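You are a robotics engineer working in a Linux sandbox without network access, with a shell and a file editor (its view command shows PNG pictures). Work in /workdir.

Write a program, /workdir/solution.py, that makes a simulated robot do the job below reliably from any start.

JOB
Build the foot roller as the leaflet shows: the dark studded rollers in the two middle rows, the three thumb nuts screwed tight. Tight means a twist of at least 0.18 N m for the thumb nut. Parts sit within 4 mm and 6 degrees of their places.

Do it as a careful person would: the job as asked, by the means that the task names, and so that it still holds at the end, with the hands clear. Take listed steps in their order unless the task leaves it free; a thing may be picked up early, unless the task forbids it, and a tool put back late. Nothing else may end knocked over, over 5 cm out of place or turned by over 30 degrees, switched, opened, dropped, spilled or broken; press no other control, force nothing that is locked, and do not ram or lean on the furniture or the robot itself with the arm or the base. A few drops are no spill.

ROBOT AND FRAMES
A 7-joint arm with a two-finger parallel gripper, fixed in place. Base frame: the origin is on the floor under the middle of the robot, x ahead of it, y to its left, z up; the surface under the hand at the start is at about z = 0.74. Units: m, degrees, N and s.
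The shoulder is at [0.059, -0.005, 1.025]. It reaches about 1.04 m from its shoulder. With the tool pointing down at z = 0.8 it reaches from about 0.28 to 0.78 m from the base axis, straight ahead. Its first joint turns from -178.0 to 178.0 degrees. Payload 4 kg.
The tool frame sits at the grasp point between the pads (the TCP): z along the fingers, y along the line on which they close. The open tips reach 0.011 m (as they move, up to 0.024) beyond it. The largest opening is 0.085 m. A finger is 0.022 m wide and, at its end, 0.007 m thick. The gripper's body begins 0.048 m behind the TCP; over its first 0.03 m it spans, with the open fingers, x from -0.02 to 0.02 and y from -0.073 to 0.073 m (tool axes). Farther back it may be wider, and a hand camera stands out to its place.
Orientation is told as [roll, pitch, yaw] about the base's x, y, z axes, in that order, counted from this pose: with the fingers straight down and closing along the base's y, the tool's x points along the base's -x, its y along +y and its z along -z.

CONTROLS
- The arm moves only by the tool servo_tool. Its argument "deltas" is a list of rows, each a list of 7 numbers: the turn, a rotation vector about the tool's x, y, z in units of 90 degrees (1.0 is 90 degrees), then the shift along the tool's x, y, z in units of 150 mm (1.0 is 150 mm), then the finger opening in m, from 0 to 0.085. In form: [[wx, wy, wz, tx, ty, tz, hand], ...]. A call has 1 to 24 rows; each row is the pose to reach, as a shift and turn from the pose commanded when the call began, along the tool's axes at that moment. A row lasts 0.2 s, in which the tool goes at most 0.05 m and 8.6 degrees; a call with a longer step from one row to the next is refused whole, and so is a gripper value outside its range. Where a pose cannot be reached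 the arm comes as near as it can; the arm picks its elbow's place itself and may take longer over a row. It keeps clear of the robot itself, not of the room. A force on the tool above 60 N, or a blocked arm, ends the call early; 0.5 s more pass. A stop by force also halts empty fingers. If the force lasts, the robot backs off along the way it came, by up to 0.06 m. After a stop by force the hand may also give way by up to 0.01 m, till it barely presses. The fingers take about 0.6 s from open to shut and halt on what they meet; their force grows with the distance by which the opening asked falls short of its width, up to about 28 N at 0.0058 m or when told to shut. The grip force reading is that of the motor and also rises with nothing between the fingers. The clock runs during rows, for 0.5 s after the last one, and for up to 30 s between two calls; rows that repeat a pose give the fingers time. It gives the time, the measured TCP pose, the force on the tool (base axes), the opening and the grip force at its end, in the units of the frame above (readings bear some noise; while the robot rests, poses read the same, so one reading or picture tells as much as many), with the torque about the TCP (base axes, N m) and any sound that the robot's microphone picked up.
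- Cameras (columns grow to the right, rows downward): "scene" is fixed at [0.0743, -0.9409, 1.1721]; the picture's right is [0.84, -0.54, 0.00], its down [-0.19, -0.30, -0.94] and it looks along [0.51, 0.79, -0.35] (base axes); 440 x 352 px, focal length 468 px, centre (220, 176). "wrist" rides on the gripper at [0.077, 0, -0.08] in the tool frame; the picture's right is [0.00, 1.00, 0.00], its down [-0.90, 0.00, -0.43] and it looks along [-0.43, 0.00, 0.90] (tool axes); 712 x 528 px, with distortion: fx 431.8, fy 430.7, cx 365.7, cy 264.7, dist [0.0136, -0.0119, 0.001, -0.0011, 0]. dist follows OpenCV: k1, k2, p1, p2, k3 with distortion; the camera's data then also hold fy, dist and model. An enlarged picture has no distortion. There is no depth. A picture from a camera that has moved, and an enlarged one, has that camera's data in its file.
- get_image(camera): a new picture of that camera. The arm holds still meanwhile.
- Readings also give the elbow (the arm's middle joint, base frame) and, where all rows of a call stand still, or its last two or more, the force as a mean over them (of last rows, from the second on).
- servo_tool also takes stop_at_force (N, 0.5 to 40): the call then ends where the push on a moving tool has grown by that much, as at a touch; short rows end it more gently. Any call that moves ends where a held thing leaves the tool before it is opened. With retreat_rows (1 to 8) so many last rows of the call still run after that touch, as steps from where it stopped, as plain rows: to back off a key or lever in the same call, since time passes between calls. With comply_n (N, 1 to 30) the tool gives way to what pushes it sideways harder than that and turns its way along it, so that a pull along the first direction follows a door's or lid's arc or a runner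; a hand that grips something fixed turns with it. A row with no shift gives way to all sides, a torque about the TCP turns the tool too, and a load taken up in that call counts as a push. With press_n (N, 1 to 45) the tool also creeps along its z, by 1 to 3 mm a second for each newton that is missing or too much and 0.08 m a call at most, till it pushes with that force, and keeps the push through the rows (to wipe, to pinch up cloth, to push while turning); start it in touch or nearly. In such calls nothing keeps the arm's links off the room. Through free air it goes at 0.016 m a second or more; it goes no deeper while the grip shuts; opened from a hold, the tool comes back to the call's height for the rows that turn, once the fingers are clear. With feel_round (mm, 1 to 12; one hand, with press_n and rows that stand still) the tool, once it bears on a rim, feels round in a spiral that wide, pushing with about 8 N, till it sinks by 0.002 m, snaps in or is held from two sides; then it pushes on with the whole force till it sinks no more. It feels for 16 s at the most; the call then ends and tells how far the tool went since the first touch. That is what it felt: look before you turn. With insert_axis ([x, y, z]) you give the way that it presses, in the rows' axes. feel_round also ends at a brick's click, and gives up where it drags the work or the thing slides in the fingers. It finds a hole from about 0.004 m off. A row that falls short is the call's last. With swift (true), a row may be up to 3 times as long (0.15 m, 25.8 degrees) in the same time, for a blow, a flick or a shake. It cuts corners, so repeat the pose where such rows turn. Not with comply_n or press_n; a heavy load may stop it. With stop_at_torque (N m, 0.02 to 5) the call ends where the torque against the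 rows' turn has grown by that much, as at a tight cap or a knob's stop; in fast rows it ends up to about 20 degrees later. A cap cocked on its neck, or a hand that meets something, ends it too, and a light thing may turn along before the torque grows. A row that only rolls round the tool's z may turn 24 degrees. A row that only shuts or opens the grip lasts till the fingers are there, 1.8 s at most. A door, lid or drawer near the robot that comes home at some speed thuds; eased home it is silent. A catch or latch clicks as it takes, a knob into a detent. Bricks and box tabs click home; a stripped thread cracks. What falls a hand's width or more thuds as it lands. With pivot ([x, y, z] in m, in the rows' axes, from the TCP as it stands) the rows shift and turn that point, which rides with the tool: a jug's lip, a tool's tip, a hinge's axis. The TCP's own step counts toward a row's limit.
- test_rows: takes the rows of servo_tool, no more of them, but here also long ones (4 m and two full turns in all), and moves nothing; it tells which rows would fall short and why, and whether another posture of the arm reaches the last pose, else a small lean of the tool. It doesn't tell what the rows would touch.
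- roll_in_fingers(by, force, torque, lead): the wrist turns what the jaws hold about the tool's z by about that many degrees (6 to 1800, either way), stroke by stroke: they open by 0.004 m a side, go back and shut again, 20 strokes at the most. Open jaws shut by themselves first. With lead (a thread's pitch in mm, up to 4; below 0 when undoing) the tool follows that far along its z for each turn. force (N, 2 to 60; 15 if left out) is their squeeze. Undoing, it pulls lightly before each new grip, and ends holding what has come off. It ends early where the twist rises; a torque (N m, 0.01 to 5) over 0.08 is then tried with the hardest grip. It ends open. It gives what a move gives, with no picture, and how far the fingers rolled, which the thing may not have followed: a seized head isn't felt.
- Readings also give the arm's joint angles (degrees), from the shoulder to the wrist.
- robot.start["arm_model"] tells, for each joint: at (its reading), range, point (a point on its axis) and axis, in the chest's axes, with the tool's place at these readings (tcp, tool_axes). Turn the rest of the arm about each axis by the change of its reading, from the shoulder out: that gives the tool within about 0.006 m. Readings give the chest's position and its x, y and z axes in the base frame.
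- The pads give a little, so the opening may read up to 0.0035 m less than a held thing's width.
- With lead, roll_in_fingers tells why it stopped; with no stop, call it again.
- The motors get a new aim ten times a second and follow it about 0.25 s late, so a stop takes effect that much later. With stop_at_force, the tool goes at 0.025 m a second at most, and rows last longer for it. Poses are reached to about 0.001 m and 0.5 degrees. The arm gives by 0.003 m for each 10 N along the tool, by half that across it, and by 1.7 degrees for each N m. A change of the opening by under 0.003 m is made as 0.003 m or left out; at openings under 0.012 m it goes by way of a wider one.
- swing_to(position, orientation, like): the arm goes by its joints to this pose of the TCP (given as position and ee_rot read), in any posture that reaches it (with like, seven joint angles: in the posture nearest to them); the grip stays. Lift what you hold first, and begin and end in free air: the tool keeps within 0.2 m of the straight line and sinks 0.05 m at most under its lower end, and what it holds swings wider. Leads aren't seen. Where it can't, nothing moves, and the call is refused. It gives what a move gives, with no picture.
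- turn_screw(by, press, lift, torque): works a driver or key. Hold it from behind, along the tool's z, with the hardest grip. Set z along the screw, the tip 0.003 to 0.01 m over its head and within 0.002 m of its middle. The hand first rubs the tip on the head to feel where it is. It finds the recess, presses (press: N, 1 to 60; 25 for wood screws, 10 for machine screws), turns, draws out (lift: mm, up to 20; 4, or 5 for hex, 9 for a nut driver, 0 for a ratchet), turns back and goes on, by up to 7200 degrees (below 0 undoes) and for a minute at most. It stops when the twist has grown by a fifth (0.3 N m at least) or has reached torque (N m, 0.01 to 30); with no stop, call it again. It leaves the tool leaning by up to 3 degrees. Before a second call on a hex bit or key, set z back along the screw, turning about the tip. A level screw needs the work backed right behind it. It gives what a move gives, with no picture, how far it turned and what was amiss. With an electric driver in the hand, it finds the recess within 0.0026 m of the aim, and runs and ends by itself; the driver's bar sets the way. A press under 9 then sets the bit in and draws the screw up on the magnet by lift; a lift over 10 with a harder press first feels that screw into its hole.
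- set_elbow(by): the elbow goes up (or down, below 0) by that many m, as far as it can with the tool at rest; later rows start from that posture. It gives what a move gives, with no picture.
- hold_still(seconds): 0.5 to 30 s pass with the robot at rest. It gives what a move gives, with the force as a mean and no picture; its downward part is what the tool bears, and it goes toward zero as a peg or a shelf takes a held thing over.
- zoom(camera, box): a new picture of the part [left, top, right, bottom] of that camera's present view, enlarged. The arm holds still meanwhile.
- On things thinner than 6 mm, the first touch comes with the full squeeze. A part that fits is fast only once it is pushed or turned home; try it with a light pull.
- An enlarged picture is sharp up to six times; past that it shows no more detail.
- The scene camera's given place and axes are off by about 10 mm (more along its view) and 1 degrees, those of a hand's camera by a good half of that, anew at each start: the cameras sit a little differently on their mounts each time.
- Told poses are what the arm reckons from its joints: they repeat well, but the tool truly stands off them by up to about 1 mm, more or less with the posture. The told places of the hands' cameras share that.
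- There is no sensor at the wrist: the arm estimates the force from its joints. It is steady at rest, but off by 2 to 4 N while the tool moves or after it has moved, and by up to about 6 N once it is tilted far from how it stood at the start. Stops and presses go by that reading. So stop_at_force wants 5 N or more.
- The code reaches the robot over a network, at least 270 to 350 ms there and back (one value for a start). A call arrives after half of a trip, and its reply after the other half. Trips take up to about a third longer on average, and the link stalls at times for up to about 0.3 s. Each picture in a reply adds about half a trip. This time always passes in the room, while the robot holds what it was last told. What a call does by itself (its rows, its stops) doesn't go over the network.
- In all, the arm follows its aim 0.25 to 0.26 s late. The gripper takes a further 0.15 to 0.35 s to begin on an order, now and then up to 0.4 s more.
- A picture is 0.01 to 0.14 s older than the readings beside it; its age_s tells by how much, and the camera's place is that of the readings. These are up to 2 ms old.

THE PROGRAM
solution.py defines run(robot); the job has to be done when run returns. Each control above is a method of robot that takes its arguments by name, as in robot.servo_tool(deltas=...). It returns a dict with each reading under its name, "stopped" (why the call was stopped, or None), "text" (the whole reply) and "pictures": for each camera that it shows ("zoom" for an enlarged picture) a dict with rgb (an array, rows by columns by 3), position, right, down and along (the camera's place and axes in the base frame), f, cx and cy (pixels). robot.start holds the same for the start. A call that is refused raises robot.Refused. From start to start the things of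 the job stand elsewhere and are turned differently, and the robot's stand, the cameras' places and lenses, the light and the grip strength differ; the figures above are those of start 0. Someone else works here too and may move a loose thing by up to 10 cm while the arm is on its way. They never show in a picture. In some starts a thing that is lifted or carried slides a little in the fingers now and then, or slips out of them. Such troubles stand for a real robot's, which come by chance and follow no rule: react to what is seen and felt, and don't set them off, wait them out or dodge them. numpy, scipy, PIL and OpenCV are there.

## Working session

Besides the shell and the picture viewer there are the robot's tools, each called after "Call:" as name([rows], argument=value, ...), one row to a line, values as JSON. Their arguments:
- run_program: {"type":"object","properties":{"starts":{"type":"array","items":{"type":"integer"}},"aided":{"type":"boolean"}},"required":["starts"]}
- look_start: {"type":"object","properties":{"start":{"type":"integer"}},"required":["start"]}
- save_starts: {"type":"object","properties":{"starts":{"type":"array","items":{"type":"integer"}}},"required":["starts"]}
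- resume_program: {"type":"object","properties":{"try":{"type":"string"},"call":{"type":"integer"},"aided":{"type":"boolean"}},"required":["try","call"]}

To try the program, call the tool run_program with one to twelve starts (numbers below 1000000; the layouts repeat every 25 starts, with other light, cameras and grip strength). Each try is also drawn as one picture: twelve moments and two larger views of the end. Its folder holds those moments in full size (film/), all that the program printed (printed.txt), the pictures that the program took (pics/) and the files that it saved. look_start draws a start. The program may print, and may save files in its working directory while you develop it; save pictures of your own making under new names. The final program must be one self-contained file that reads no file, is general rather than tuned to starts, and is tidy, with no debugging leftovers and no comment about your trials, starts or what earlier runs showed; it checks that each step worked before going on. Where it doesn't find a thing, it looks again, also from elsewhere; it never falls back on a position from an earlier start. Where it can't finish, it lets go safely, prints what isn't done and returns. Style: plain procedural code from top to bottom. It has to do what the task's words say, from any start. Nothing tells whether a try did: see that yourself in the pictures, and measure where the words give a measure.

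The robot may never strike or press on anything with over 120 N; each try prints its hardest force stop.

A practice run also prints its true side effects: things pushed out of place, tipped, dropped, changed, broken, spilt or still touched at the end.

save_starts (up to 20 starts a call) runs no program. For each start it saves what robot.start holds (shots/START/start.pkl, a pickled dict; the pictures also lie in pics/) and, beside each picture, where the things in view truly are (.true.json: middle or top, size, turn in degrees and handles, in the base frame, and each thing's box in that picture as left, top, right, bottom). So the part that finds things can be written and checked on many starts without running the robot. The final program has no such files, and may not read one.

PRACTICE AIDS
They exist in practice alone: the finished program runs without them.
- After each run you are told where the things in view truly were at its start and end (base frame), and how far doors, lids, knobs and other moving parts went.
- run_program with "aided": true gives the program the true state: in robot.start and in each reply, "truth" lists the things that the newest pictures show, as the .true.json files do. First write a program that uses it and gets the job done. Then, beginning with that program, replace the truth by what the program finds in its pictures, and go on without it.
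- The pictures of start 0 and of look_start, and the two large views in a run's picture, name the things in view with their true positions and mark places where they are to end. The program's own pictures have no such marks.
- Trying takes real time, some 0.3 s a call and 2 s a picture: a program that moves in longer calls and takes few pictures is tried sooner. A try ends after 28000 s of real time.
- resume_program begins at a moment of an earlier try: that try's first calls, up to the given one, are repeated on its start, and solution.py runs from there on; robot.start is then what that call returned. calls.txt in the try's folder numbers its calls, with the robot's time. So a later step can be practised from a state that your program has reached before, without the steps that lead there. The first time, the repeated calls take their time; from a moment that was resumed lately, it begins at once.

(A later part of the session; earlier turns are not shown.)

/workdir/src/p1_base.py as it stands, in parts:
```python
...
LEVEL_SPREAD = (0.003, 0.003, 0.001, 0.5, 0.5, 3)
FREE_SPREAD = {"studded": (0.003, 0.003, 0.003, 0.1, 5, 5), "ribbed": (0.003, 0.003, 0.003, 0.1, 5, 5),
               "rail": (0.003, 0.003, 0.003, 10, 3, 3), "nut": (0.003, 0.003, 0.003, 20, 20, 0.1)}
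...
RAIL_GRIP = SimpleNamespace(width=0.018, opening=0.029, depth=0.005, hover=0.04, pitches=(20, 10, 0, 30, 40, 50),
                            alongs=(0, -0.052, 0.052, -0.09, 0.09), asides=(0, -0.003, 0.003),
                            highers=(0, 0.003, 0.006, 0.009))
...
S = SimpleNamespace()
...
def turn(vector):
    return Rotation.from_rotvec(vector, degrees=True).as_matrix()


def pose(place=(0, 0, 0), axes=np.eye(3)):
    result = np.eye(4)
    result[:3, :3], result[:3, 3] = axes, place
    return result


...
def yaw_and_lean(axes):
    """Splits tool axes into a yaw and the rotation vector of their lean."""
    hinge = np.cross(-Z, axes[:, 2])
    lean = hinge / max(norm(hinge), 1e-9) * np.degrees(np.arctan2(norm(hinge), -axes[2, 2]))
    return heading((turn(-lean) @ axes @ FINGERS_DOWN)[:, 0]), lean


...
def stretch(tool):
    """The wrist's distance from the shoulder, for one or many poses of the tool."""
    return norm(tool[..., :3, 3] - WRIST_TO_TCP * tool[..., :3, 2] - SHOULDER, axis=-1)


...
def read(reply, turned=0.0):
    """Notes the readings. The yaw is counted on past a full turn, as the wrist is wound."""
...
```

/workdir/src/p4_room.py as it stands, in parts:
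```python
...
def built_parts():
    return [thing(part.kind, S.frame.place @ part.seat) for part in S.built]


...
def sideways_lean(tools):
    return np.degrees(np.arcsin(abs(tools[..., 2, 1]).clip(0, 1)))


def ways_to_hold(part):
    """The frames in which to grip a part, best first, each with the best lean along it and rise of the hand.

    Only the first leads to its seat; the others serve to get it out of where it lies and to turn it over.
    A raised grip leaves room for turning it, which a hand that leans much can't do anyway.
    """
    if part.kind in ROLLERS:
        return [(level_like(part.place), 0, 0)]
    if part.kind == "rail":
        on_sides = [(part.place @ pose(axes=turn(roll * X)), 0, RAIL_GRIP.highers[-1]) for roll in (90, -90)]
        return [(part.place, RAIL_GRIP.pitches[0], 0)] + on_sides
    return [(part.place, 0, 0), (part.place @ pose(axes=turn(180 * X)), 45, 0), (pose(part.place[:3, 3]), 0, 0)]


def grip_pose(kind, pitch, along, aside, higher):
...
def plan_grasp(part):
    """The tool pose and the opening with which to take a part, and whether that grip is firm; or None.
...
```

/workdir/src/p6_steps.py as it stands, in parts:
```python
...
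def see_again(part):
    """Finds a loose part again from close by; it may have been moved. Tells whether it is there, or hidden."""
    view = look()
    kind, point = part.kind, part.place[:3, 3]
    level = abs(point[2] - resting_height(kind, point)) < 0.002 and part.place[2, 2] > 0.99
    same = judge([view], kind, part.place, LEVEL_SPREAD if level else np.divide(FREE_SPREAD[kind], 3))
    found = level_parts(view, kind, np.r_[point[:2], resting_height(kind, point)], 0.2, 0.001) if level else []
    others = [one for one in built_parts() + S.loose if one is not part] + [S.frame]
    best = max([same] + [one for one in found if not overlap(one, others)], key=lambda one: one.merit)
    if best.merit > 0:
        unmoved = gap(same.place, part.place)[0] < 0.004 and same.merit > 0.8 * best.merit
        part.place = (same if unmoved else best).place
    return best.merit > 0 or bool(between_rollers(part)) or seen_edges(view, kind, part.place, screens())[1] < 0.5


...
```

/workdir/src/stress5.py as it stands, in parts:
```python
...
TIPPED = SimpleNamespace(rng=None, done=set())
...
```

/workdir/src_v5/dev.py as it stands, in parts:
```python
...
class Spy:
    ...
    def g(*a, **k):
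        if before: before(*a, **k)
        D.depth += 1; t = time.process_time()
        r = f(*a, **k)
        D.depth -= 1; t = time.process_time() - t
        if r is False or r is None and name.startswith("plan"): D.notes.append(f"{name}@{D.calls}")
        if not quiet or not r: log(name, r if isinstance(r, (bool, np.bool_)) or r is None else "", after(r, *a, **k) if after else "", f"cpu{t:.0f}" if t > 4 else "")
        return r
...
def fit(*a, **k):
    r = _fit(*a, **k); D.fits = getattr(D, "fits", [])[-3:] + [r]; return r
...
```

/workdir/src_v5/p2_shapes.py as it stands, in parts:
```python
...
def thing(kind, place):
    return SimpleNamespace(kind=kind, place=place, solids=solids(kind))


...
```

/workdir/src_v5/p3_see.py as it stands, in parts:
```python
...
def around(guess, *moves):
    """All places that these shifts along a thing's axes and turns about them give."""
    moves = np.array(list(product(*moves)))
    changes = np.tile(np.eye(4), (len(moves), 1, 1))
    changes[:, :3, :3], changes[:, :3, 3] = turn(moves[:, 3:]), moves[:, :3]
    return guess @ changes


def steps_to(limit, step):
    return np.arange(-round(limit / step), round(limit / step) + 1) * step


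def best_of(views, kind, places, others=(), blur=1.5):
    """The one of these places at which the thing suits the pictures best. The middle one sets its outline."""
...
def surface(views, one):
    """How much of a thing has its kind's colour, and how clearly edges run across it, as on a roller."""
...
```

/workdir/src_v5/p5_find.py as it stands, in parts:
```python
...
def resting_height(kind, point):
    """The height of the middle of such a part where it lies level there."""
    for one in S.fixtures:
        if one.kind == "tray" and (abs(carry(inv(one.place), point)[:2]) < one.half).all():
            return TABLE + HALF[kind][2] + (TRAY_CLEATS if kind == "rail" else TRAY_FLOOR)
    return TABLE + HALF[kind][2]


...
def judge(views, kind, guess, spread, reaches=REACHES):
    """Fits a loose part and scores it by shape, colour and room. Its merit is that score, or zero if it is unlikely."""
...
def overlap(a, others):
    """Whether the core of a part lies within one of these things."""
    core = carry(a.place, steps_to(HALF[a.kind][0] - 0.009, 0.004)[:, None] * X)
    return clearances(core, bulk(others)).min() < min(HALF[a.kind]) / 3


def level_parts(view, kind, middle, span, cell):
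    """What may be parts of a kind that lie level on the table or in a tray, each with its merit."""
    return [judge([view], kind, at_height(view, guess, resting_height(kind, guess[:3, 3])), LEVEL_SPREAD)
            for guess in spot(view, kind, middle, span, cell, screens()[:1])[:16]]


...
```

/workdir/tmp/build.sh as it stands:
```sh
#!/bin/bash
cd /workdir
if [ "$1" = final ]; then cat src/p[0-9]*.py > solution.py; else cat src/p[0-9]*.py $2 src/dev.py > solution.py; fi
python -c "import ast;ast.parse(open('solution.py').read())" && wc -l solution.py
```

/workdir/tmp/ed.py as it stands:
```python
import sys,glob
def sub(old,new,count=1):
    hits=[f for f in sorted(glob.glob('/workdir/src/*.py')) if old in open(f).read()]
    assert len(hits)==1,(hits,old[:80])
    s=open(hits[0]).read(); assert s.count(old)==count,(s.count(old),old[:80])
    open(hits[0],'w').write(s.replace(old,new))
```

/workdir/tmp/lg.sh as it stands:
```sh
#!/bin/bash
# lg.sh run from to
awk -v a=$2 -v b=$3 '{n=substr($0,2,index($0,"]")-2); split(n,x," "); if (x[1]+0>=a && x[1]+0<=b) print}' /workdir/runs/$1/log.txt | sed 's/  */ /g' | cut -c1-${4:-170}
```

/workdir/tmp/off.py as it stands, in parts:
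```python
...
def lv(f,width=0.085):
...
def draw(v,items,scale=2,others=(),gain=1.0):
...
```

View /workdir/tmp/o.png

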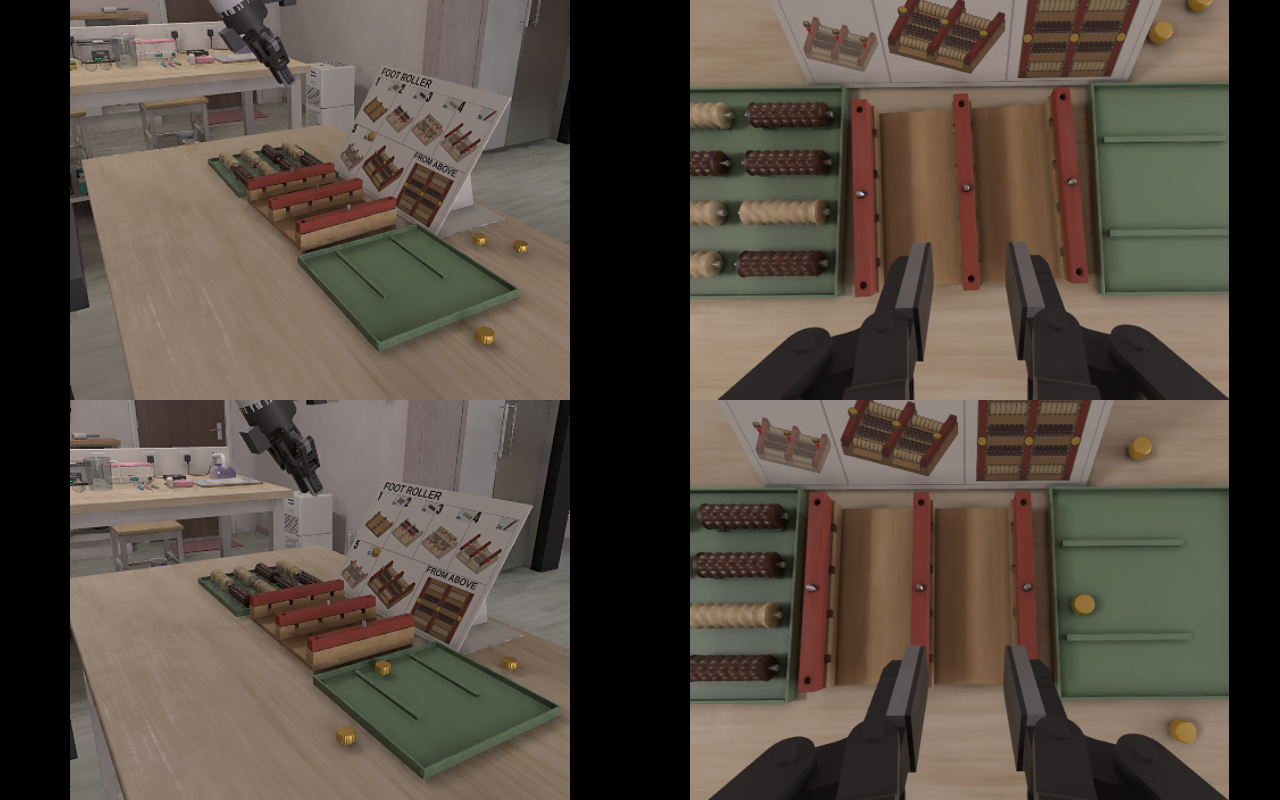

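```bash
cd /workdir; cat > tmp/d44.py <<'E'
exec(open('tmp/off.py').read())
ims=[]
for f in ('054_start9/v048','054_start19/v074','054_start19/v073','054_start9/v026'):
    v=lv(f'runs/{f}.pkl')
    part=min([o for o in S.loose if o.kind=='rail'],key=lambda o: norm((o.place[:3,3]-S.tool[:3,3])[:2]*(0.3,1)))
    kind, point = part.kind, part.place[:3, 3]
    level = abs(point[2] - resting_height(kind, point)) < 0.002 and part.place[2, 2] > 0.99
    same = judge([v], kind, part.place, LEVEL_SPREAD if level else np.divide(FREE_SPREAD[kind], 3))
    found = level_parts(v, kind, np.r_[point[:2], resting_height(kind, point)], 0.2, 0.001) if level else []
    others = [one for one in built_parts() + S.loose if one is not part] + [S.frame]
    d=lambda o:f'{o.place[:3,3]*1000} match {o.match:.2f} share {o.share:.2f} score {o.score:.2f} merit {o.merit:.2f} colour {surface([v],o)[0]:.2f}'
    print(f,point*1000,'\n same',d(same))
    for o in sorted([one for one in found if not overlap(one, others)],key=lambda o:-o.merit)[:3]: print('  ',d(o))
    ims.append(draw(v,[same],1))
cv2.imwrite('tmp/o.png',np.vstack([np.hstack(ims[:2]),np.hstack(ims[2:])]))
E
python tmp/d44.py; sed -n '/^def seen_edges/,/^def traced/p;/^def fit/,/^def /p' src/p3_see.py
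```

```text
054_start9/v048 [ 655.78 -378.02  762.7 ] 
 same [ 655.59 -377.85  762.91] match 0.83 share 0.33 score 0.48 merit 0.00 colour 1.00
   [ 696.82 -376.97  762.28] match 0.33 share 0.51 score 0.18 merit 0.18 colour 0.78
   [ 764.15 -381.78  761.84] match 0.32 share 0.93 score 0.03 merit 0.00 colour 0.09
   [ 764.13 -369.65  761.93] match 0.29 share 0.93 score 0.02 merit 0.00 colour 0.09
054_start19/v074 [ 493.28 -363.63  748.81] 
 same [ 491.35 -363.4   749.21] match 0.85 share 0.31 score 0.47 merit 0.00 colour 1.00
   [ 491.47 -413.    750.2 ] match 0.33 share 0.54 score 0.17 merit 0.17 colour 0.70
   [ 491.52 -426.1   750.17] match 0.32 share 0.60 score 0.16 merit 0.16 colour 0.63
   [ 491.63 -463.08  750.23] match 0.39 share 0.70 score 0.15 merit 0.00 colour 0.47
054_start19/v073 [ 419.74 -303.68  750.13] 
 same [ 419.7  -303.6   750.14] match 0.04 share 0.76 score 0.00 merit 0.00 colour 0.00
   [ 493.28 -363.63  748.81] match 0.88 share 0.51 score 0.63 merit 0.63 colour 0.99
   [ 493.21 -334.37  748.71] match 0.74 share 0.51 score 0.52 merit 0.52 colour 0.99
   [ 493.06 -306.21  748.83] match 0.60 share 0.62 score 0.47 merit 0.47 colour 0.99
054_start9/v026 [ 655.72 -378.08  762.62] 
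 same [ 656.26 -377.75  763.02] match 0.83 share 0.43 score 0.54 merit 0.54 colour 1.00
   [ 673.68 -377.48  762.61] match 0.49 share 0.53 score 0.35 merit 0.35 colour 0.98
   [ 724.34 -376.3   762.55] match 0.31 share 0.70 score 0.18 merit 0.18 colour 0.68
   [ 755.91 -375.5   762.53] match 0.42 share 0.69 score 0.19 merit 0.00 colour 0.55
def seen_edges(view, kind, place, others):
    """The edges in sight of a thing at that place, in its own frame, and their share of all its edges."""
    edges = outline(kind, carry(inv(place), eye_of(view)))
    own = [] if kind in ("rail", "nut") else [thing(kind, place)]
    if kind == "frame":
        own += [thing(part.kind, place @ part.seat) for part in S.built]
    seen = in_sight(view, carry(place, edges[:, :3]), own + list(others))
    return edges[seen], seen.mean()


def traced(view, edges, places):
def fit(views, kind, guess, spread, others=(), reaches=REACHES):
    """Lays a thing's outline on the edges in these pictures.

    The spread tells how far it may be from the guess: along its axes and about them.
    The result has its place, its match with the pictures and the share of it that is in sight.
    """
    spread = np.r_[spread[:3], np.radians(spread[3:])]
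    change, place = np.zeros(6), guess
    for reach in reaches:
        sights = [(view, *seen_edges(view, kind, place, others)) for view in views]
        sights = [sight for sight in sights if len(sight[1]) >= 10]
        nudged = np.array([guess @ small_move(change + 1e-5 * unit) for unit in np.eye(6)])
        stiffness, pull = np.diag(spread ** -2.0), -change / spread ** 2
        for view, edges, _ in sights:
            pixels, way = traced(view, edges, place)
            offsets, across, clear = edge_offsets(view, pixels, way, reach)
            slopes = ((traced(view, edges, nudged)[0] - pixels) * across).sum(2).T / 1e-5
            weighted = slopes.T * clear / (1 + (2.5 * offsets / reach) ** 2) / EDGE_NOISE ** 2
            stiffness, pull = stiffness + weighted @ slopes, pull + weighted @ offsets
        change = change + np.linalg.solve(stiffness, pull)
        place = guess @ small_move(change)
    shares = sum(share for _, _, share in sights)
    match = sum(agreement(view, edges, [place])[0] * share for view, edges, share in sights) / (shares + 1e-9)
    return SimpleNamespace(**vars(thing(kind, place)), match=match, share=shares / len(views))


def around(guess, *moves):
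```

View /workdir/tmp/o.png

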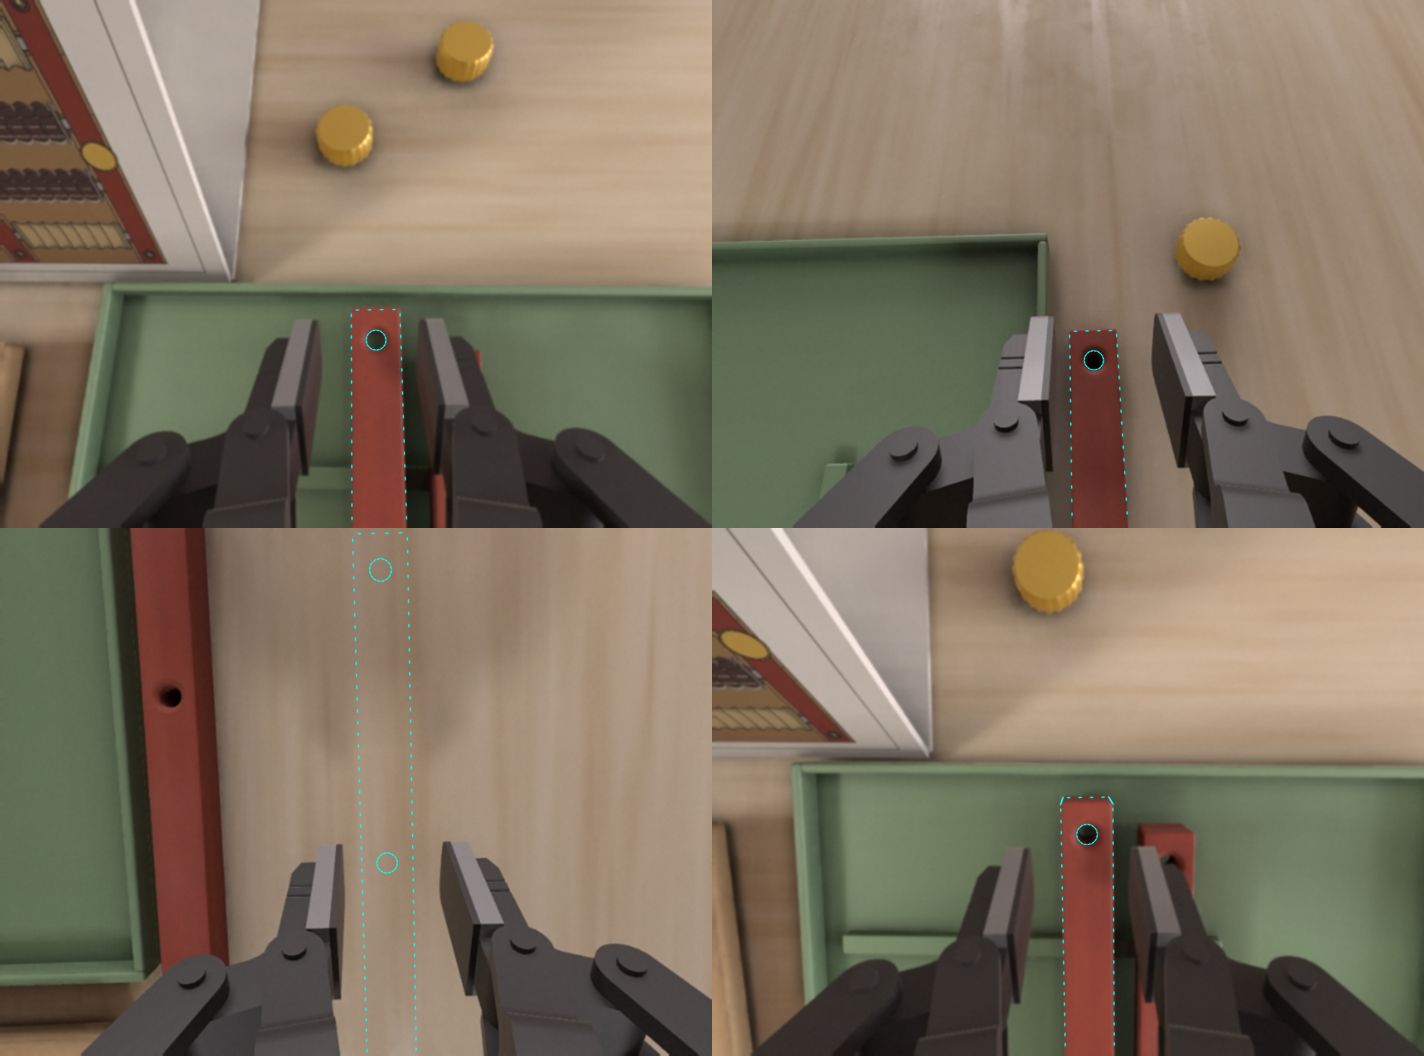

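```bash
cd /workdir; cat > tmp/e.py <<'E'
exec(open('/workdir/tmp/ed.py').read())
sub('''same.merit > 0.8 * best.merit''','''same.score > 0.8 * best.merit''')
sub('''        on_sides = [(part.place @ pose(axes=turn(roll * X)), 0, RAIL_GRIP.highers[-1]) for roll in (90, -90)]
        return [(part.place, RAIL_GRIP.pitches[0], 0)] + on_sides
''','''        on_sides = [(part.place @ pose(axes=turn(roll * X)), 0, RAIL_GRIP.highers[-1]) for roll in (90, -90)]
        askew = [(part.place @ pose(axes=turn((side + lean) * X)), 0, 0)
                 for lean, side in product((12, -12, 24, -24), (0, 90, -90))]
        return [(part.place, RAIL_GRIP.pitches[0], 0)] + on_sides + askew
''')
E
python tmp/e.py; cat > tmp/d45.py <<'E'
exec(open('tmp/off.py').read())
v=lv('runs/054_start21/v051.pkl')
S.loose=[o for o in S.loose if o.kind!='rail']
for c,h,roll in (((649.9,-541.4,758.8),24,90),((613.5,-537.9,758.2),30,90),((621.3,-519.6,758),35,90),((612,-525.7,756.6),38,90),((650,-560,756),20,0),((680,-560,762),45,0),((700,-600,762),30,0),((750,-680,750),40,0),((750,-680,749),50,90)):
    part=thing('rail',pose(np.array(c)/1000,turn(h*Z)@turn(roll*X)))
    S.loose.append(part)
    t=time.time(); g=plan_grasp(part)
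    print(c,h,roll,g and (g.tool[:3,3]*1000,yaw_and_lean(g.tool[:3,:3]),sideways_lean(g.tool).round(),g.firm,stretch(g.tool).round(3)),round(time.time()-t,1))
    S.loose.pop()
E
python tmp/d45.py
```

```text
(649.9, -541.4, 758.8) 24 90 (array([ 642.16, -540.  ,  779.62]), (np.float64(-152.77365712858168), array([  2.35, -32.02,   0.  ])), np.float64(12.0), False, np.float64(0.693)) 0.2
(613.5, -537.9, 758.2) 30 90 (array([ 608.9 , -538.83,  779.67]), (np.float64(-147.87655067114514), array([  0.11, -23.2 ,   0.  ])), np.float64(12.0), False, np.float64(0.689)) 0.1
(621.3, -519.6, 758) 35 90 (array([ 618.68, -519.8 ,  778.72]), (np.float64(-143.94631114433295), array([ -3.95, -15.06,   0.  ])), np.float64(12.0), False, np.float64(0.693)) 0.2
(612, -525.7, 756.6) 38 90 (array([ 603.77, -525.72,  780.35]), (np.float64(-138.77365712858165), array([ 10.02, -30.5 ,   0.  ])), np.float64(12.0), False, np.float64(0.695)) 0.2
(650, -560, 756) 20 0 (array([ 642.17, -557.48,  779.75]), (np.float64(-156.77365712858168), array([  0.11, -32.1 ,   0.  ])), np.float64(12.0), False, np.float64(0.697)) 0.1
(680, -560, 762) 45 0 (array([ 674.43, -557.63,  781.99]), (np.float64(-132.86926778898103), array([ -9.51, -24.07,   0.  ])), np.float64(24.0), False, np.float64(0.706)) 0.3
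(700, -600, 762) 30 0 (array([ 689.83, -591.28,  782.99]), (np.float64(-145.70717992258452), array([ -9.63, -29.32,   0.  ])), np.float64(24.0), False, np.float64(0.724)) 0.3
(750, -680, 750) 40 0 None 0.3
(750, -680, 749) 50 90 None 0.1
```

```bash
cd /workdir; cat > src/s401.py <<'E'
RESUME="/workdir/runs/054_start21/v042.pkl"
ATTEMPTS=5
_work, _stock = work_through, take_stock
def work_through(steps): return _work([s for s in steps if s.kind == "rail"])
def take_stock(kind, *a): return _stock("rail", *a)
E
tmp/build.sh dev src/s401.py
```

```text
1705 solution.py
```

Call:
resume_program(try="054_start21", call=248, aided=true)

```text
start 21: the program ran to its end; ended at 716 s after 73 calls; force stops 0; side effects: none; picture: runs/055_start21/film.png
truly, at the start (base frame, m): foot roller frame middle [0.633, -0.199, 0.774], turned -89.0 degrees; ribbed roller middle [0.552, 0.154, 0.762], turned -90.0 degrees; ribbed roller middle [0.614, 0.026, 0.762], turned -90.0 degrees; studded roller middle [0.552, 0.026, 0.762], turned -90.0 degrees; studded roller middle [0.676, 0.154, 0.762], turned -90.0 degrees; studded roller middle [0.676, 0.026, 0.762], turned -90.0 degrees; studded roller middle [0.738, 0.026, 0.762], turned -90.0 degrees; ribbed roller middle [0.614, 0.154, 0.762], turned -90.0 degrees; ribbed roller middle [0.738, 0.154, 0.762], turned -90.0 degrees; cover rail middle [0.645, -0.4, 0.762], turned -90.0 degrees; cover rail middle [0.645, -0.452, 0.762], turned -90.0 degrees; cover rail middle [0.645, -0.504, 0.762], turned -90.0 degrees; thumb nut middle [0.462, -0.5, 0.748], turned -109.0 degrees; thumb nut middle [0.494, -0.395, 0.748], turned -133.0 degrees; thumb nut middle [0.864, -0.569, 0.748], turned -95.0 degrees
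truly, at the end (base frame, m): foot roller frame middle [0.633, -0.199, 0.774], turned -89.0 degrees; ribbed roller middle [0.552, 0.154, 0.762], turned -90.0 degrees; ribbed roller middle [0.614, 0.026, 0.762], turned -90.0 degrees; studded roller middle [0.552, 0.026, 0.762], turned -90.0 degrees; studded roller middle [0.676, 0.154, 0.762], turned -90.0 degrees; studded roller middle [0.676, 0.026, 0.762], turned -90.0 degrees; studded roller middle [0.738, 0.026, 0.762], turned -90.0 degrees; ribbed roller middle [0.614, 0.154, 0.762], turned -90.0 degrees; ribbed roller middle [0.738, 0.154, 0.762], turned -90.0 degrees; cover rail middle [0.632, -0.081, 0.789], turned -90.0 degrees; cover rail middle [0.633, -0.2, 0.789], turned -89.0 degrees; cover rail middle [0.634, -0.319, 0.789], turned -89.0 degrees; thumb nut middle [0.462, -0.5, 0.748], turned -109.0 degrees; thumb nut middle [0.494, -0.395, 0.748], turned -133.0 degrees; thumb nut middle [0.864, -0.569, 0.748], turned -95.0 degrees; roller tray middle [0.645, 0.09, 0.748], turned -90.0 degrees
left: [] []
notes:  | pics 14 calls 73 cpu 35
```

```bash
cd /workdir; tmp/lg.sh 055_start21 0 100 190
```

```text
[ 28 611] survey v7 missing [0, 0, 0, 0] least merit 0.46 cpu17
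[ 37 642] examine None v10 at [ 633. -527.] -> rai[ 640. -526.4 760. ] ax[90. 43. 3.] zz1.00 m0.80/0.80 err [ 0. -0.4 0. ] (tilt 2 yaw -65.0) cpu14
[ 37 642] take_stock None missing [0, 0, 0, 0] cpu32
[ 37 642] --- rail [ 0. -119. 49.]
[ 42 666] see_again True v11 [ 639.9 -526.3 760.3] err [-0.1 -0.3 0.3] (tilt 2 yaw -65.0) tool [ 631. -526.6 810.2] y-154 l42 j[-57. 79. 9. 22. -51. 78. 94.] 
[ 55 688] see_held True v12 slid [ 1. 0.1 -8.2 -0. -4.8 0.5] m 0.69/0.74 err [ 0.4 -0.7 -7.6] (tilt 0 yaw -89.0) 
[ 55 688] see_frame True v12 [-0.1 0.5 -0.6 -0. -0.1 -0.2] m 0.71/0.71 err [-0.1 -0.7 0.4] (tilt 0 yaw -89.0) 
[ 58 691] see_held True v13 slid [ 0. -0. 0.1 0. -0.1 0. ] m 0.75/0.77 err [ 0.4 -0.7 -8. ] (tilt 5 yaw -90.0) 
[ 58 691] see_frame True v13 [ 0.3 0.2 -0.7 0. -0. 0. ] m 0.73/0.73 err [ 0.2 -0.4 -0.3] (tilt 0 yaw -89.0) 
[ 64 702] press [-3.3, -2.7, 4.7] [0.6274, -0.3179, 0.8153]
[ 65 703] insert True [ 627.6 -318.1 815.9] y180 l36 j[-34. 47. 9. 95. -74. 29. 103.] off [ 0.5 0.5 -1.5] 
[ 69 708] see_frame True v14 [-0.3 -0.1 0.5 -0. 0.1 0.1] m 0.68/0.68 err [-0.1 -0.5 0.2] (tilt 0 yaw -89.0) 
[ 69 708] sits_right True [-0.3 -0.8 1.1 0.2 -0.4 0.2] m 0.75 err [-0. 0.5 -0.3] (tilt 0 yaw -89.0) 
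```

```bash
cd /workdir; cat > tmp/d46.py <<'E'
exec(open('tmp/off.py').read())
v=lv('runs/055_start21/v012.pkl')
kind, guess = S.held.kind, v.tool @ S.held.place
seen = fit([v], kind, guess, (0.001, 0.0006, 0.0005, 0.3, 0.7, 0.3))
places = around(guess, steps_to(0.02, 0.001), [0], steps_to(0.012, 0.002), [0], steps_to(24, 3), [0])
slid = fit([v], kind, best_of([v], kind, places), (0.003, 0.0006, 0.003, 0.3, 3, 0.3))
for o in (seen,slid): print(o.match,o.share,o.place[:3,3]*1000,o.place[:3,0])
print(guess[:3,3]*1000,[t for t in v.p['truth'] if 'rail' in t['name']])
cv2.imwrite('tmp/o.png',np.hstack([draw(v,[o],2)[:,450:1050] for o in (seen,slid)]))
E
python tmp/d46.py; grep -h "see_held" runs/0{48,49,53,54}_*/log.txt | awk '{print}' | sed 's/  */ /g' | python -c "
import sys,re
n=0
for l in sys.stdin:
    m=re.search(r'err \[([^\]]*)\]',l)
    if not m: continue
    n+=1
    e=[float(x) for x in m.group(1).split()]
    if max(map(abs,e))>2.5: print(l.strip()[:170])
print(n)"
```

```text
0.6862143959942142 0.5357142857142857 [ 634.71 -319.86  829.4 ] [ 1.    0.01 -0.  ]
0.7361398685571082 0.5654761904761905 [ 635.45 -319.68  821.36] [1.   0.01 0.08]
[ 634.52 -319.73  829.52] [{'name': 'cover rail', 'centre': [0.632, -0.081, 0.789], 'size': [0.018, 0.224, 0.02], 'yaw': -90.0, 'tilt': 0, 'foot_top_z': [0.779, 0.799]}, {'name': 'cover rail', 'centre': [0.633, -0.2, 0.789], 'size': [0.018, 0.224, 0.02], 'yaw': -89.0, 'tilt': 0, 'foot_top_z': [0.779, 0.799]}, {'name': 'cover rail', 'centre': [0.635, -0.319, 0.829], 'size': [0.018, 0.224, 0.02], 'yaw': -89.0, 'tilt': 0, 'foot_top_z': [0.818, 0.839]}, {'name': 'cover rail tray', 'centre': [0.645, -0.49, 0.748], 'size': [0.26, 0.27, 0.016], 'yaw': -90.0, 'tilt': 0, 'foot_top_z': [0.74, 0.756]}]
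[ 59 144] see_held True v13 slid [ 1.4 0.1 -5.2 0. -0. 0.1] m 0.73/0.78 err [-0.9 -0.4 -3.4] (tilt 0 yaw -90.0)
[ 62 147] see_held True v14 slid [ 0.1 0. 0. 0. 0. -0. ] m 0.78/0.78 err [-0.2 -0.4 -2.8] (tilt 1 yaw -90.0)
188
```

View /workdir/tmp/o.png

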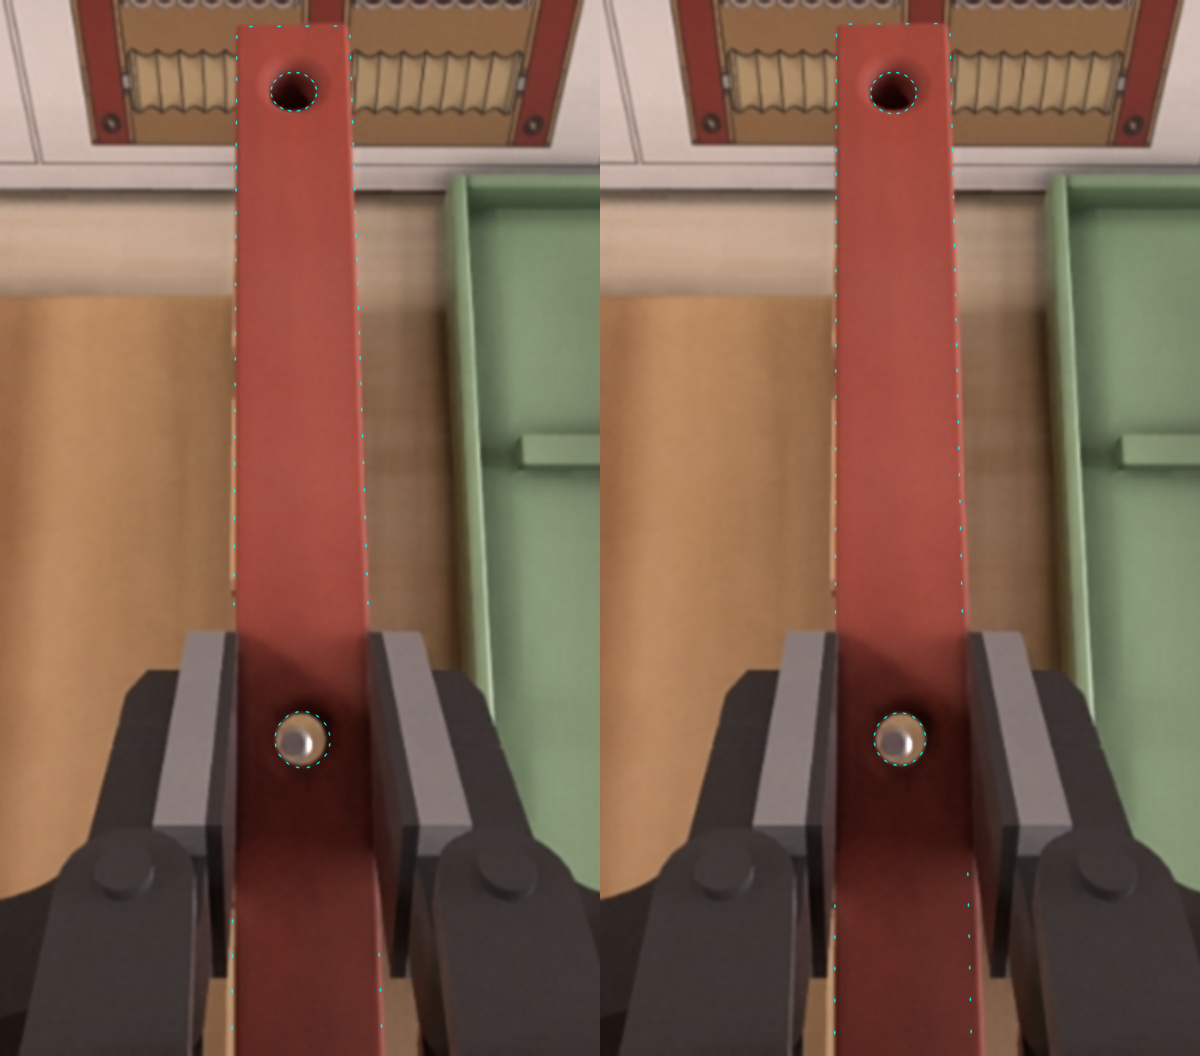

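```bash
cd /workdir; cat src/stress5.py > src/stress6.py; cat >> src/stress6.py <<'E'
_ways, _work5 = ways_to_hold, work_through
def work_through(steps): return _work5([s for s in steps if s.kind == "rail"][:2])
def ways_to_hold(part):
    ways = _ways(part)
    if part.kind != "rail" or part.place[0, 3] < 0.47 or len(S.built) not in TIPPED.done and len(S.built) > 0: return ways
    TIPPED.done.add(0)
    askew = ways[3:] if int(S.mount[0, 3] * 1e7) % 2 else ways[3:][::-1]
    return [(part.place @ pose(axes=turn(90 * Y)) @ pose([5, 0, 0]), 0, 0)] + askew
E
tmp/build.sh dev src/stress6.py
```

```text
1737 solution.py
```

Call:
run_program(starts=[1,13,21,22], aided=true)

```text
start 1: the program ran to its end; ended at 854 s after 364 calls; force stops 0; side effects: none; picture: runs/056_start1/film.png
truly, at the start (base frame, m): foot roller frame middle [0.615, -0.197, 0.774], turned -85.0 degrees; ribbed roller middle [0.552, 0.154, 0.762], turned -90.0 degrees; ribbed roller middle [0.614, 0.026, 0.762], turned -90.0 degrees; studded roller middle [0.552, 0.026, 0.762], turned -90.0 degrees; studded roller middle [0.676, 0.154, 0.762], turned -90.0 degrees; studded roller middle [0.676, 0.026, 0.762], turned -90.0 degrees; studded roller middle [0.738, 0.026, 0.762], turned -90.0 degrees; ribbed roller middle [0.614, 0.154, 0.762], turned -90.0 degrees; ribbed roller middle [0.738, 0.154, 0.762], turned -90.0 degrees; cover rail middle [0.645, -0.4, 0.762], turned -90.0 degrees; cover rail middle [0.645, -0.452, 0.762], turned -90.0 degrees; cover rail middle [0.645, -0.504, 0.762], turned -90.0 degrees; thumb nut middle [0.457, -0.518, 0.748], turned 102.0 degrees; thumb nut middle [0.44, -0.318, 0.748], turned 115.0 degrees; thumb nut middle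 [0.76, -0.678, 0.748], turned 77.0 degrees; roller tray middle [0.645, 0.09, 0.748], turned -90.0 degrees
truly, at the end (base frame, m): foot roller frame middle [0.615, -0.197, 0.774], turned -85.0 degrees; ribbed roller middle [0.552, 0.154, 0.762], turned -90.0 degrees; ribbed roller middle [0.614, 0.026, 0.762], turned -90.0 degrees; studded roller middle [0.552, 0.026, 0.762], turned -90.0 degrees; studded roller middle [0.676, 0.154, 0.762], turned -90.0 degrees; studded roller middle [0.676, 0.026, 0.762], turned -90.0 degrees; studded roller middle [0.738, 0.026, 0.762], turned -90.0 degrees; ribbed roller middle [0.614, 0.154, 0.762], turned -90.0 degrees; ribbed roller middle [0.738, 0.154, 0.762], turned -90.0 degrees; cover rail middle [0.39, -0.448, 0.75], turned 180.0 degrees; cover rail middle [0.605, -0.078, 0.789], turned -85.0 degrees; cover rail middle [0.615, -0.197, 0.789], turned 95.0 degrees; thumb nut middle [0.457, -0.518, 0.748], turned 102.0 degrees; thumb nut middle [0.44, -0.318, 0.748], turned 115.0 degrees; thumb nut middle [0.76, -0.678, 0.748], turned 77.0 degrees; roller tray middle [0.645, 0.09, 0.748], turned -90.0 degrees
The foot roller is built.
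notes: pick@55 pick@118 insert@216 pick@273 | pics 62 calls 364 cpu 167

start 13: the program ran to its end; ended at 702 s after 295 calls; force stops 0; side effects: none; picture: runs/056_start13/film.png
truly, at the start (base frame, m): foot roller frame middle [0.64, -0.2, 0.774], turned -90.0 degrees; ribbed roller middle [0.552, 0.154, 0.762], turned -90.0 degrees; ribbed roller middle [0.614, 0.026, 0.762], turned -90.0 degrees; studded roller middle [0.552, 0.026, 0.762], turned -90.0 degrees; studded roller middle [0.676, 0.154, 0.762], turned -90.0 degrees; studded roller middle [0.676, 0.026, 0.762], turned -90.0 degrees; studded roller middle [0.738, 0.026, 0.762], turned -90.0 degrees; ribbed roller middle [0.614, 0.154, 0.762], turned -90.0 degrees; ribbed roller middle [0.738, 0.154, 0.762], turned -90.0 degrees; cover rail middle [0.645, -0.4, 0.762], turned -90.0 degrees; cover rail middle [0.645, -0.452, 0.762], turned -90.0 degrees; cover rail middle [0.645, -0.504, 0.762], turned -90.0 degrees; thumb nut middle [0.438, -0.481, 0.748], turned 141.0 degrees; thumb nut middle [0.398, -0.239, 0.748], turned 57.0 degrees; thumb nut middle [0.872, -0.46, 0.748], turned -154.0 degrees
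truly, at the end (base frame, m): foot roller frame middle [0.64, -0.2, 0.774], turned -90.0 degrees; ribbed roller middle [0.552, 0.154, 0.762], turned -90.0 degrees; ribbed roller middle [0.614, 0.026, 0.762], turned -90.0 degrees; studded roller middle [0.552, 0.026, 0.762], turned -90.0 degrees; studded roller middle [0.676, 0.154, 0.762], turned -90.0 degrees; studded roller middle [0.676, 0.026, 0.762], turned -90.0 degrees; studded roller middle [0.738, 0.026, 0.762], turned -90.0 degrees; ribbed roller middle [0.614, 0.154, 0.762], turned -90.0 degrees; ribbed roller middle [0.738, 0.154, 0.762], turned -90.0 degrees; cover rail middle [0.64, -0.2, 0.789], turned -90.0 degrees; cover rail middle [0.64, -0.081, 0.789], turned -90.0 degrees; cover rail middle [0.652, -0.568, 0.755], turned 110.0 degrees; thumb nut middle [0.438, -0.481, 0.748], turned 141.0 degrees; thumb nut middle [0.398, -0.239, 0.748], turned 57.0 degrees; thumb nut middle [0.872, -0.46, 0.748], turned -154.0 degrees; roller tray middle [0.645, 0.09, 0.748], turned -90.0 degrees
The foot roller is built.
notes: pick@51 pick@116 insert@215 | pics 50 calls 295 cpu 135

start 21: the program ran to its end; ended at 1085 s after 462 calls; force stops 0; side effects: none; picture: runs/056_start21/film.png
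truly, at the start (base frame, m): foot roller frame middle [0.633, -0.199, 0.774], turned -89.0 degrees; ribbed roller middle [0.552, 0.154, 0.762], turned -90.0 degrees; ribbed roller middle [0.614, 0.026, 0.762], turned -90.0 degrees; studded roller middle [0.552, 0.026, 0.762], turned -90.0 degrees; studded roller middle [0.676, 0.154, 0.762], turned -90.0 degrees; studded roller middle [0.676, 0.026, 0.762], turned -90.0 degrees; studded roller middle [0.738, 0.026, 0.762], turned -90.0 degrees; ribbed roller middle [0.614, 0.154, 0.762], turned -90.0 degrees; ribbed roller middle [0.738, 0.154, 0.762], turned -90.0 degrees; cover rail middle [0.645, -0.4, 0.762], turned -90.0 degrees; cover rail middle [0.645, -0.452, 0.762], turned -90.0 degrees; cover rail middle [0.645, -0.504, 0.762], turned -90.0 degrees; thumb nut middle [0.462, -0.5, 0.748], turned -109.0 degrees; thumb nut middle [0.494, -0.395, 0.748], turned -133.0 degrees; thumb nut middle [0.864, -0.569, 0.748], turned -95.0 degrees
truly, at the end (base frame, m): foot roller frame middle [0.633, -0.199, 0.774], turned -89.0 degrees; ribbed roller middle [0.552, 0.154, 0.762], turned -90.0 degrees; ribbed roller middle [0.614, 0.026, 0.762], turned -90.0 degrees; studded roller middle [0.552, 0.026, 0.762], turned -90.0 degrees; studded roller middle [0.676, 0.154, 0.762], turned -90.0 degrees; studded roller middle [0.676, 0.026, 0.762], turned -90.0 degrees; studded roller middle [0.738, 0.026, 0.762], turned -90.0 degrees; ribbed roller middle [0.614, 0.154, 0.762], turned -90.0 degrees; ribbed roller middle [0.738, 0.154, 0.762], turned -90.0 degrees; cover rail middle [0.632, -0.081, 0.789], turned -89.0 degrees; cover rail middle [0.633, -0.199, 0.789], turned -89.0 degrees; cover rail middle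 [0.645, -0.504, 0.762], turned -90.0 degrees; thumb nut middle [0.462, -0.5, 0.748], turned -109.0 degrees; thumb nut middle [0.494, -0.395, 0.748], turned -133.0 degrees; thumb nut middle [0.864, -0.569, 0.748], turned -95.0 degrees; roller tray middle [0.645, 0.09, 0.748], turned -90.0 degrees
The foot roller is built.
notes: pick@54 travel@149 insert@149 pick@205 travel@270 insert@270 pick@325 travel@387 insert@387 | pics 83 calls 462 cpu 233

start 22: the program ran to its end; ended at 676 s after 289 calls; force stops 0; side effects: none; picture: runs/056_start22/film.png
truly, at the start (base frame, m): foot roller frame middle [0.625, -0.103, 0.774], turned -94.0 degrees; ribbed roller middle [0.552, 0.254, 0.762], turned -90.0 degrees; ribbed roller middle [0.614, 0.126, 0.762], turned -90.0 degrees; studded roller middle [0.552, 0.126, 0.762], turned -90.0 degrees; studded roller middle [0.676, 0.254, 0.762], turned -90.0 degrees; studded roller middle [0.676, 0.126, 0.762], turned -90.0 degrees; studded roller middle [0.738, 0.126, 0.762], turned -90.0 degrees; ribbed roller middle [0.614, 0.254, 0.762], turned -90.0 degrees; ribbed roller middle [0.738, 0.254, 0.762], turned -90.0 degrees; cover rail middle [0.645, -0.3, 0.762], turned -90.0 degrees; cover rail middle [0.645, -0.352, 0.762], turned -90.0 degrees; cover rail middle [0.645, -0.404, 0.762], turned -90.0 degrees; thumb nut middle [0.471, -0.313, 0.748], turned -103.0 degrees; thumb nut middle [0.845, -0.382, 0.748], turned 131.0 degrees; thumb nut middle [0.931, -0.372, 0.748], turned -48.0 degrees; cover rail tray middle [0.645, -0.39, 0.748], turned -90.0 degrees
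truly, at the end (base frame, m): foot roller frame middle [0.625, -0.103, 0.774], turned -94.0 degrees; ribbed roller middle [0.552, 0.254, 0.762], turned -90.0 degrees; ribbed roller middle [0.614, 0.126, 0.762], turned -90.0 degrees; studded roller middle [0.552, 0.126, 0.762], turned -90.0 degrees; studded roller middle [0.676, 0.254, 0.762], turned -90.0 degrees; studded roller middle [0.676, 0.126, 0.762], turned -90.0 degrees; studded roller middle [0.738, 0.126, 0.762], turned -90.0 degrees; ribbed roller middle [0.614, 0.254, 0.762], turned -90.0 degrees; ribbed roller middle [0.738, 0.254, 0.762], turned -90.0 degrees; cover rail middle [0.626, -0.103, 0.789], turned -94.0 degrees; cover rail middle [0.634, 0.015, 0.789], turned -94.0 degrees; cover rail middle [0.64, -0.424, 0.759], turned -180.0 degrees; thumb nut middle [0.471, -0.313, 0.748], turned -103.0 degrees; thumb nut middle [0.845, -0.382, 0.748], turned 131.0 degrees; thumb nut middle [0.931, -0.372, 0.748], turned -48.0 degrees; foot roller leaflet middle [0.877, -0.1, 0.873], turned -90.0 degrees
The foot roller is built.
notes: pick@55 pick@119 insert@215 | pics 50 calls 289 cpu 139
```

```bash
cd /workdir; for s in 1 13 21 22; do echo == $s; tmp/lg.sh 056_start$s 40 500 150 | grep "pick\|put_aside\|examine\|left the\|SOUND\|STRESS" | cut -c1-150; done
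```

```text
== 1
[ 55 127] pick False w 0.018 [ 645.5 -395. 820.4] y-180 l25 firm False 
[ 61 143] put_aside None [ 390.1 -448.1 797.8] y90 l0 
[ 99 230] examine None v22 at [ 388. -450.] -> rai[ 390.3 -448. 750.2] ax[ 0. 100. -0.] zz1.00 m0.84/0.84 err [0.3 0. 0.2] (tilt 0 yaw 180.0) cpu16
[118 288] pick False w 0.018 [ 642.7 -447.6 821.2] y-177 l26 firm False 
[124 305] put_aside None [ 430.8 -144.6 798.9] y90 l10 
[162 399] examine None v33 at [ 430. -149.] -> rai[ 431.4 -147. 749.8] ax[ -0. 100. 0.] zz1.00 m0.84/0.83 err [ 0.4 -0. -0.2] (tilt 0 yaw -180.0) cpu1
[213 508] STRESS tip at [ 639.7 -465.1 814.7]
[218 517] put_aside None [ 633.1 -427. 848.6] y-167 l53 
[257 605] examine None v47 at [ 640. -429.] -> rai[ 635.8 -427.7 762.4] ax[-100. 4. -0.] zz1.00 m0.82/0.82 err [ 0.8 -0.7 0.4] (tilt 180 yaw 88.0) cpu
[273 648] pick False w 0.0185 [ 629.5 -433.9 823.3] y171 l38 firm False 
[280 666] put_aside None [ 429.9 -141.4 806.9] y90 l30 
[318 759] examine None v58 at [ 430. -149.] -> rai[ 429.6 -148.7 749.5] ax[ -0. 100. 0.] zz1.00 m0.83/0.83 err [ 0.6 0.3 -0.5] (tilt 180 yaw 0.0) cpu1
== 13
[ 51 125] pick False w 0.018 [ 641. -393.8 823.5] y-176 l30 firm False 
[ 57 141] put_aside None [ 350. -397.4 806. ] y90 l20 
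[ 96 231] examine None v22 at [ 353. -394.] -> rai[ 350. -401.8 749.6] ax[ -0. 100. -0.] zz1.00 m0.83/0.83 err [-0. 0.2 -0.4] (tilt 0 yaw -180.0) cpu1
[116 290] pick False w 0.018 [ 643.1 -446.9 822.6] y-178 l26 firm False 
[123 309] put_aside None [430.5 -47.8 800.4] y90 l10 
[161 402] examine None v33 at [430. -51.] -> rai[430.3 -50.2 749.4] ax[ 1. 100. -0.] zz1.00 m0.83/0.83 err [ 0.3 -0.2 -0.6] (tilt 0 yaw 180.0) cpu15
[212 510] STRESS tip at [ 647.9 -511.5 825.5]
[217 519] put_aside None [ 638.8 -468.2 851.7] y-161 l62 
[255 609] examine None v47 at [ 654. -569.] -> rai[ 651.6 -568.5 754.2] ax[96. 28. -0.] zz0.00 m0.80/0.80 err [-0.4 -0.5 -0.8] (tilt 90 yaw 110.0) cpu
== 21
[ 54 125] pick False w 0.018 [ 640.7 -404.9 823.1] y178 l24 firm False 
[ 60 141] put_aside None [ 430.5 -345.4 804.8] y90 l20 
[ 98 226] examine None v22 at [ 430. -352.] -> rai[ 431. -349.8 749.6] ax[ -0. 100. -0.] zz1.00 m0.84/0.84 err [ 0. -0.8 -0.4] (tilt 0 yaw 180.0) cpu1
[149 343] STOP servo_tool in row 5: the held thing left the [0.6341, -0.443, 0.8552] [-1.8, -2.5, -0.6] 0.0
[151 347] put_aside None [ 633.6 -435.4 884.7] y-173 l27 
[189 434] examine None v36 at [ 647. -457.] -> rai[ 647.1 -457.8 762.3] ax[-97. 23. -0.] zz1.00 m0.82/0.82 err [ 0.1 -0.8 0.3] (tilt 0 yaw -103.0) cpu
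[205 473] pick False w 0.018 [ 644.6 -453.3 821.3] y168 l15 firm False 
[211 488] put_aside None [ 430.1 -347.9 797.5] y90 l10 
[249 577] examine None v47 at [ 430. -352.] -> rai[ 429.8 -350.6 749.9] ax[ -0. 100. -0.] zz1.00 m0.84/0.83 err [-0.2 -0.6 -0.1] (tilt 0 yaw -180.0) c
[270 640] STOP servo_tool in row 14: the held thing left the [0.5734, -0.2407, 0.8752] [-2.2, -2.7, -2.3] 0.0
[272 644] put_aside None [ 573.2 -241.1 905.6] y155 l16 
[309 728] examine None v58 at [ 542. -268.] -> rai[ 541.8 -267. 777.5] ax[-55. 80. -24.] zz0.96 m0.78/0.77 err [ 0.8 -1. -0.5] (tilt 16 yaw -148.0) cp
[325 771] pick False w 0.018 [ 545. -259.4 834.7] y122 l24 firm False 
[331 787] put_aside None [ 429.8 -249. 796.8] y90 l0 
[370 873] examine None v69 at [ 430. -247.] -> rai[ 429.9 -249.7 749.5] ax[ 0. 100. -0.] zz1.00 m0.83/0.83 err [-0.1 -0.7 -0.5] (tilt 0 yaw 180.0) cpu
[387 919] STOP servo_tool in row 6: the held thing left the [0.4288, -0.2452, 0.8566] [-0.5, -0.5, -0.8] 0.0
[389 922] put_aside None [ 428.4 -245. 886.6] y90 l20 
[426 1009] examine None v80 at [ 444. -247.] -> rai[ 443.2 -252.3 749.3] ax[ -8. 100. -0.] zz1.00 m0.82/0.82 err [ 0.2 -0.3 -0.7] (tilt 0 yaw -175.0) 
== 22
[ 55 129] pick False w 0.018 [ 644.7 -295.9 820.8] y180 l24 firm False 
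[ 61 145] put_aside None [ 389.9 -304.3 799.5] y90 l1 
[ 99 232] examine None v22 at [ 388. -303.] -> rai[ 389.4 -304.6 750.6] ax[ -0. 100. 0.] zz1.00 m0.83/0.82 err [-0.6 -0.6 0.6] (tilt 0 yaw -180.0) cpu
[119 290] pick False w 0.018 [ 642.3 -346.4 822.5] y-178 l27 firm False 
[125 307] put_aside None [430.4 -50.2 799.4] y90 l10 
[163 398] examine None v33 at [430. -51.] -> rai[430.6 -52.9 749.4] ax[ 0. 100. -0.] zz1.00 m0.82/0.82 err [ 0.6 0.1 -0.6] (tilt 0 yaw -180.0) cpu17
[212 503] STRESS tip at [ 636.3 -424.6 826.4]
[217 512] put_aside None [ 625.8 -384.2 855. ] y-162 l58 
[256 599] examine None v47 at [ 640. -422.] -> rai[ 639.7 -425. 758.7] ax[84. 54. 3.] zz0.02 m0.79/0.79 err [-0.3 -1. -0.3] (tilt 91 yaw -180.0) cpu15
```

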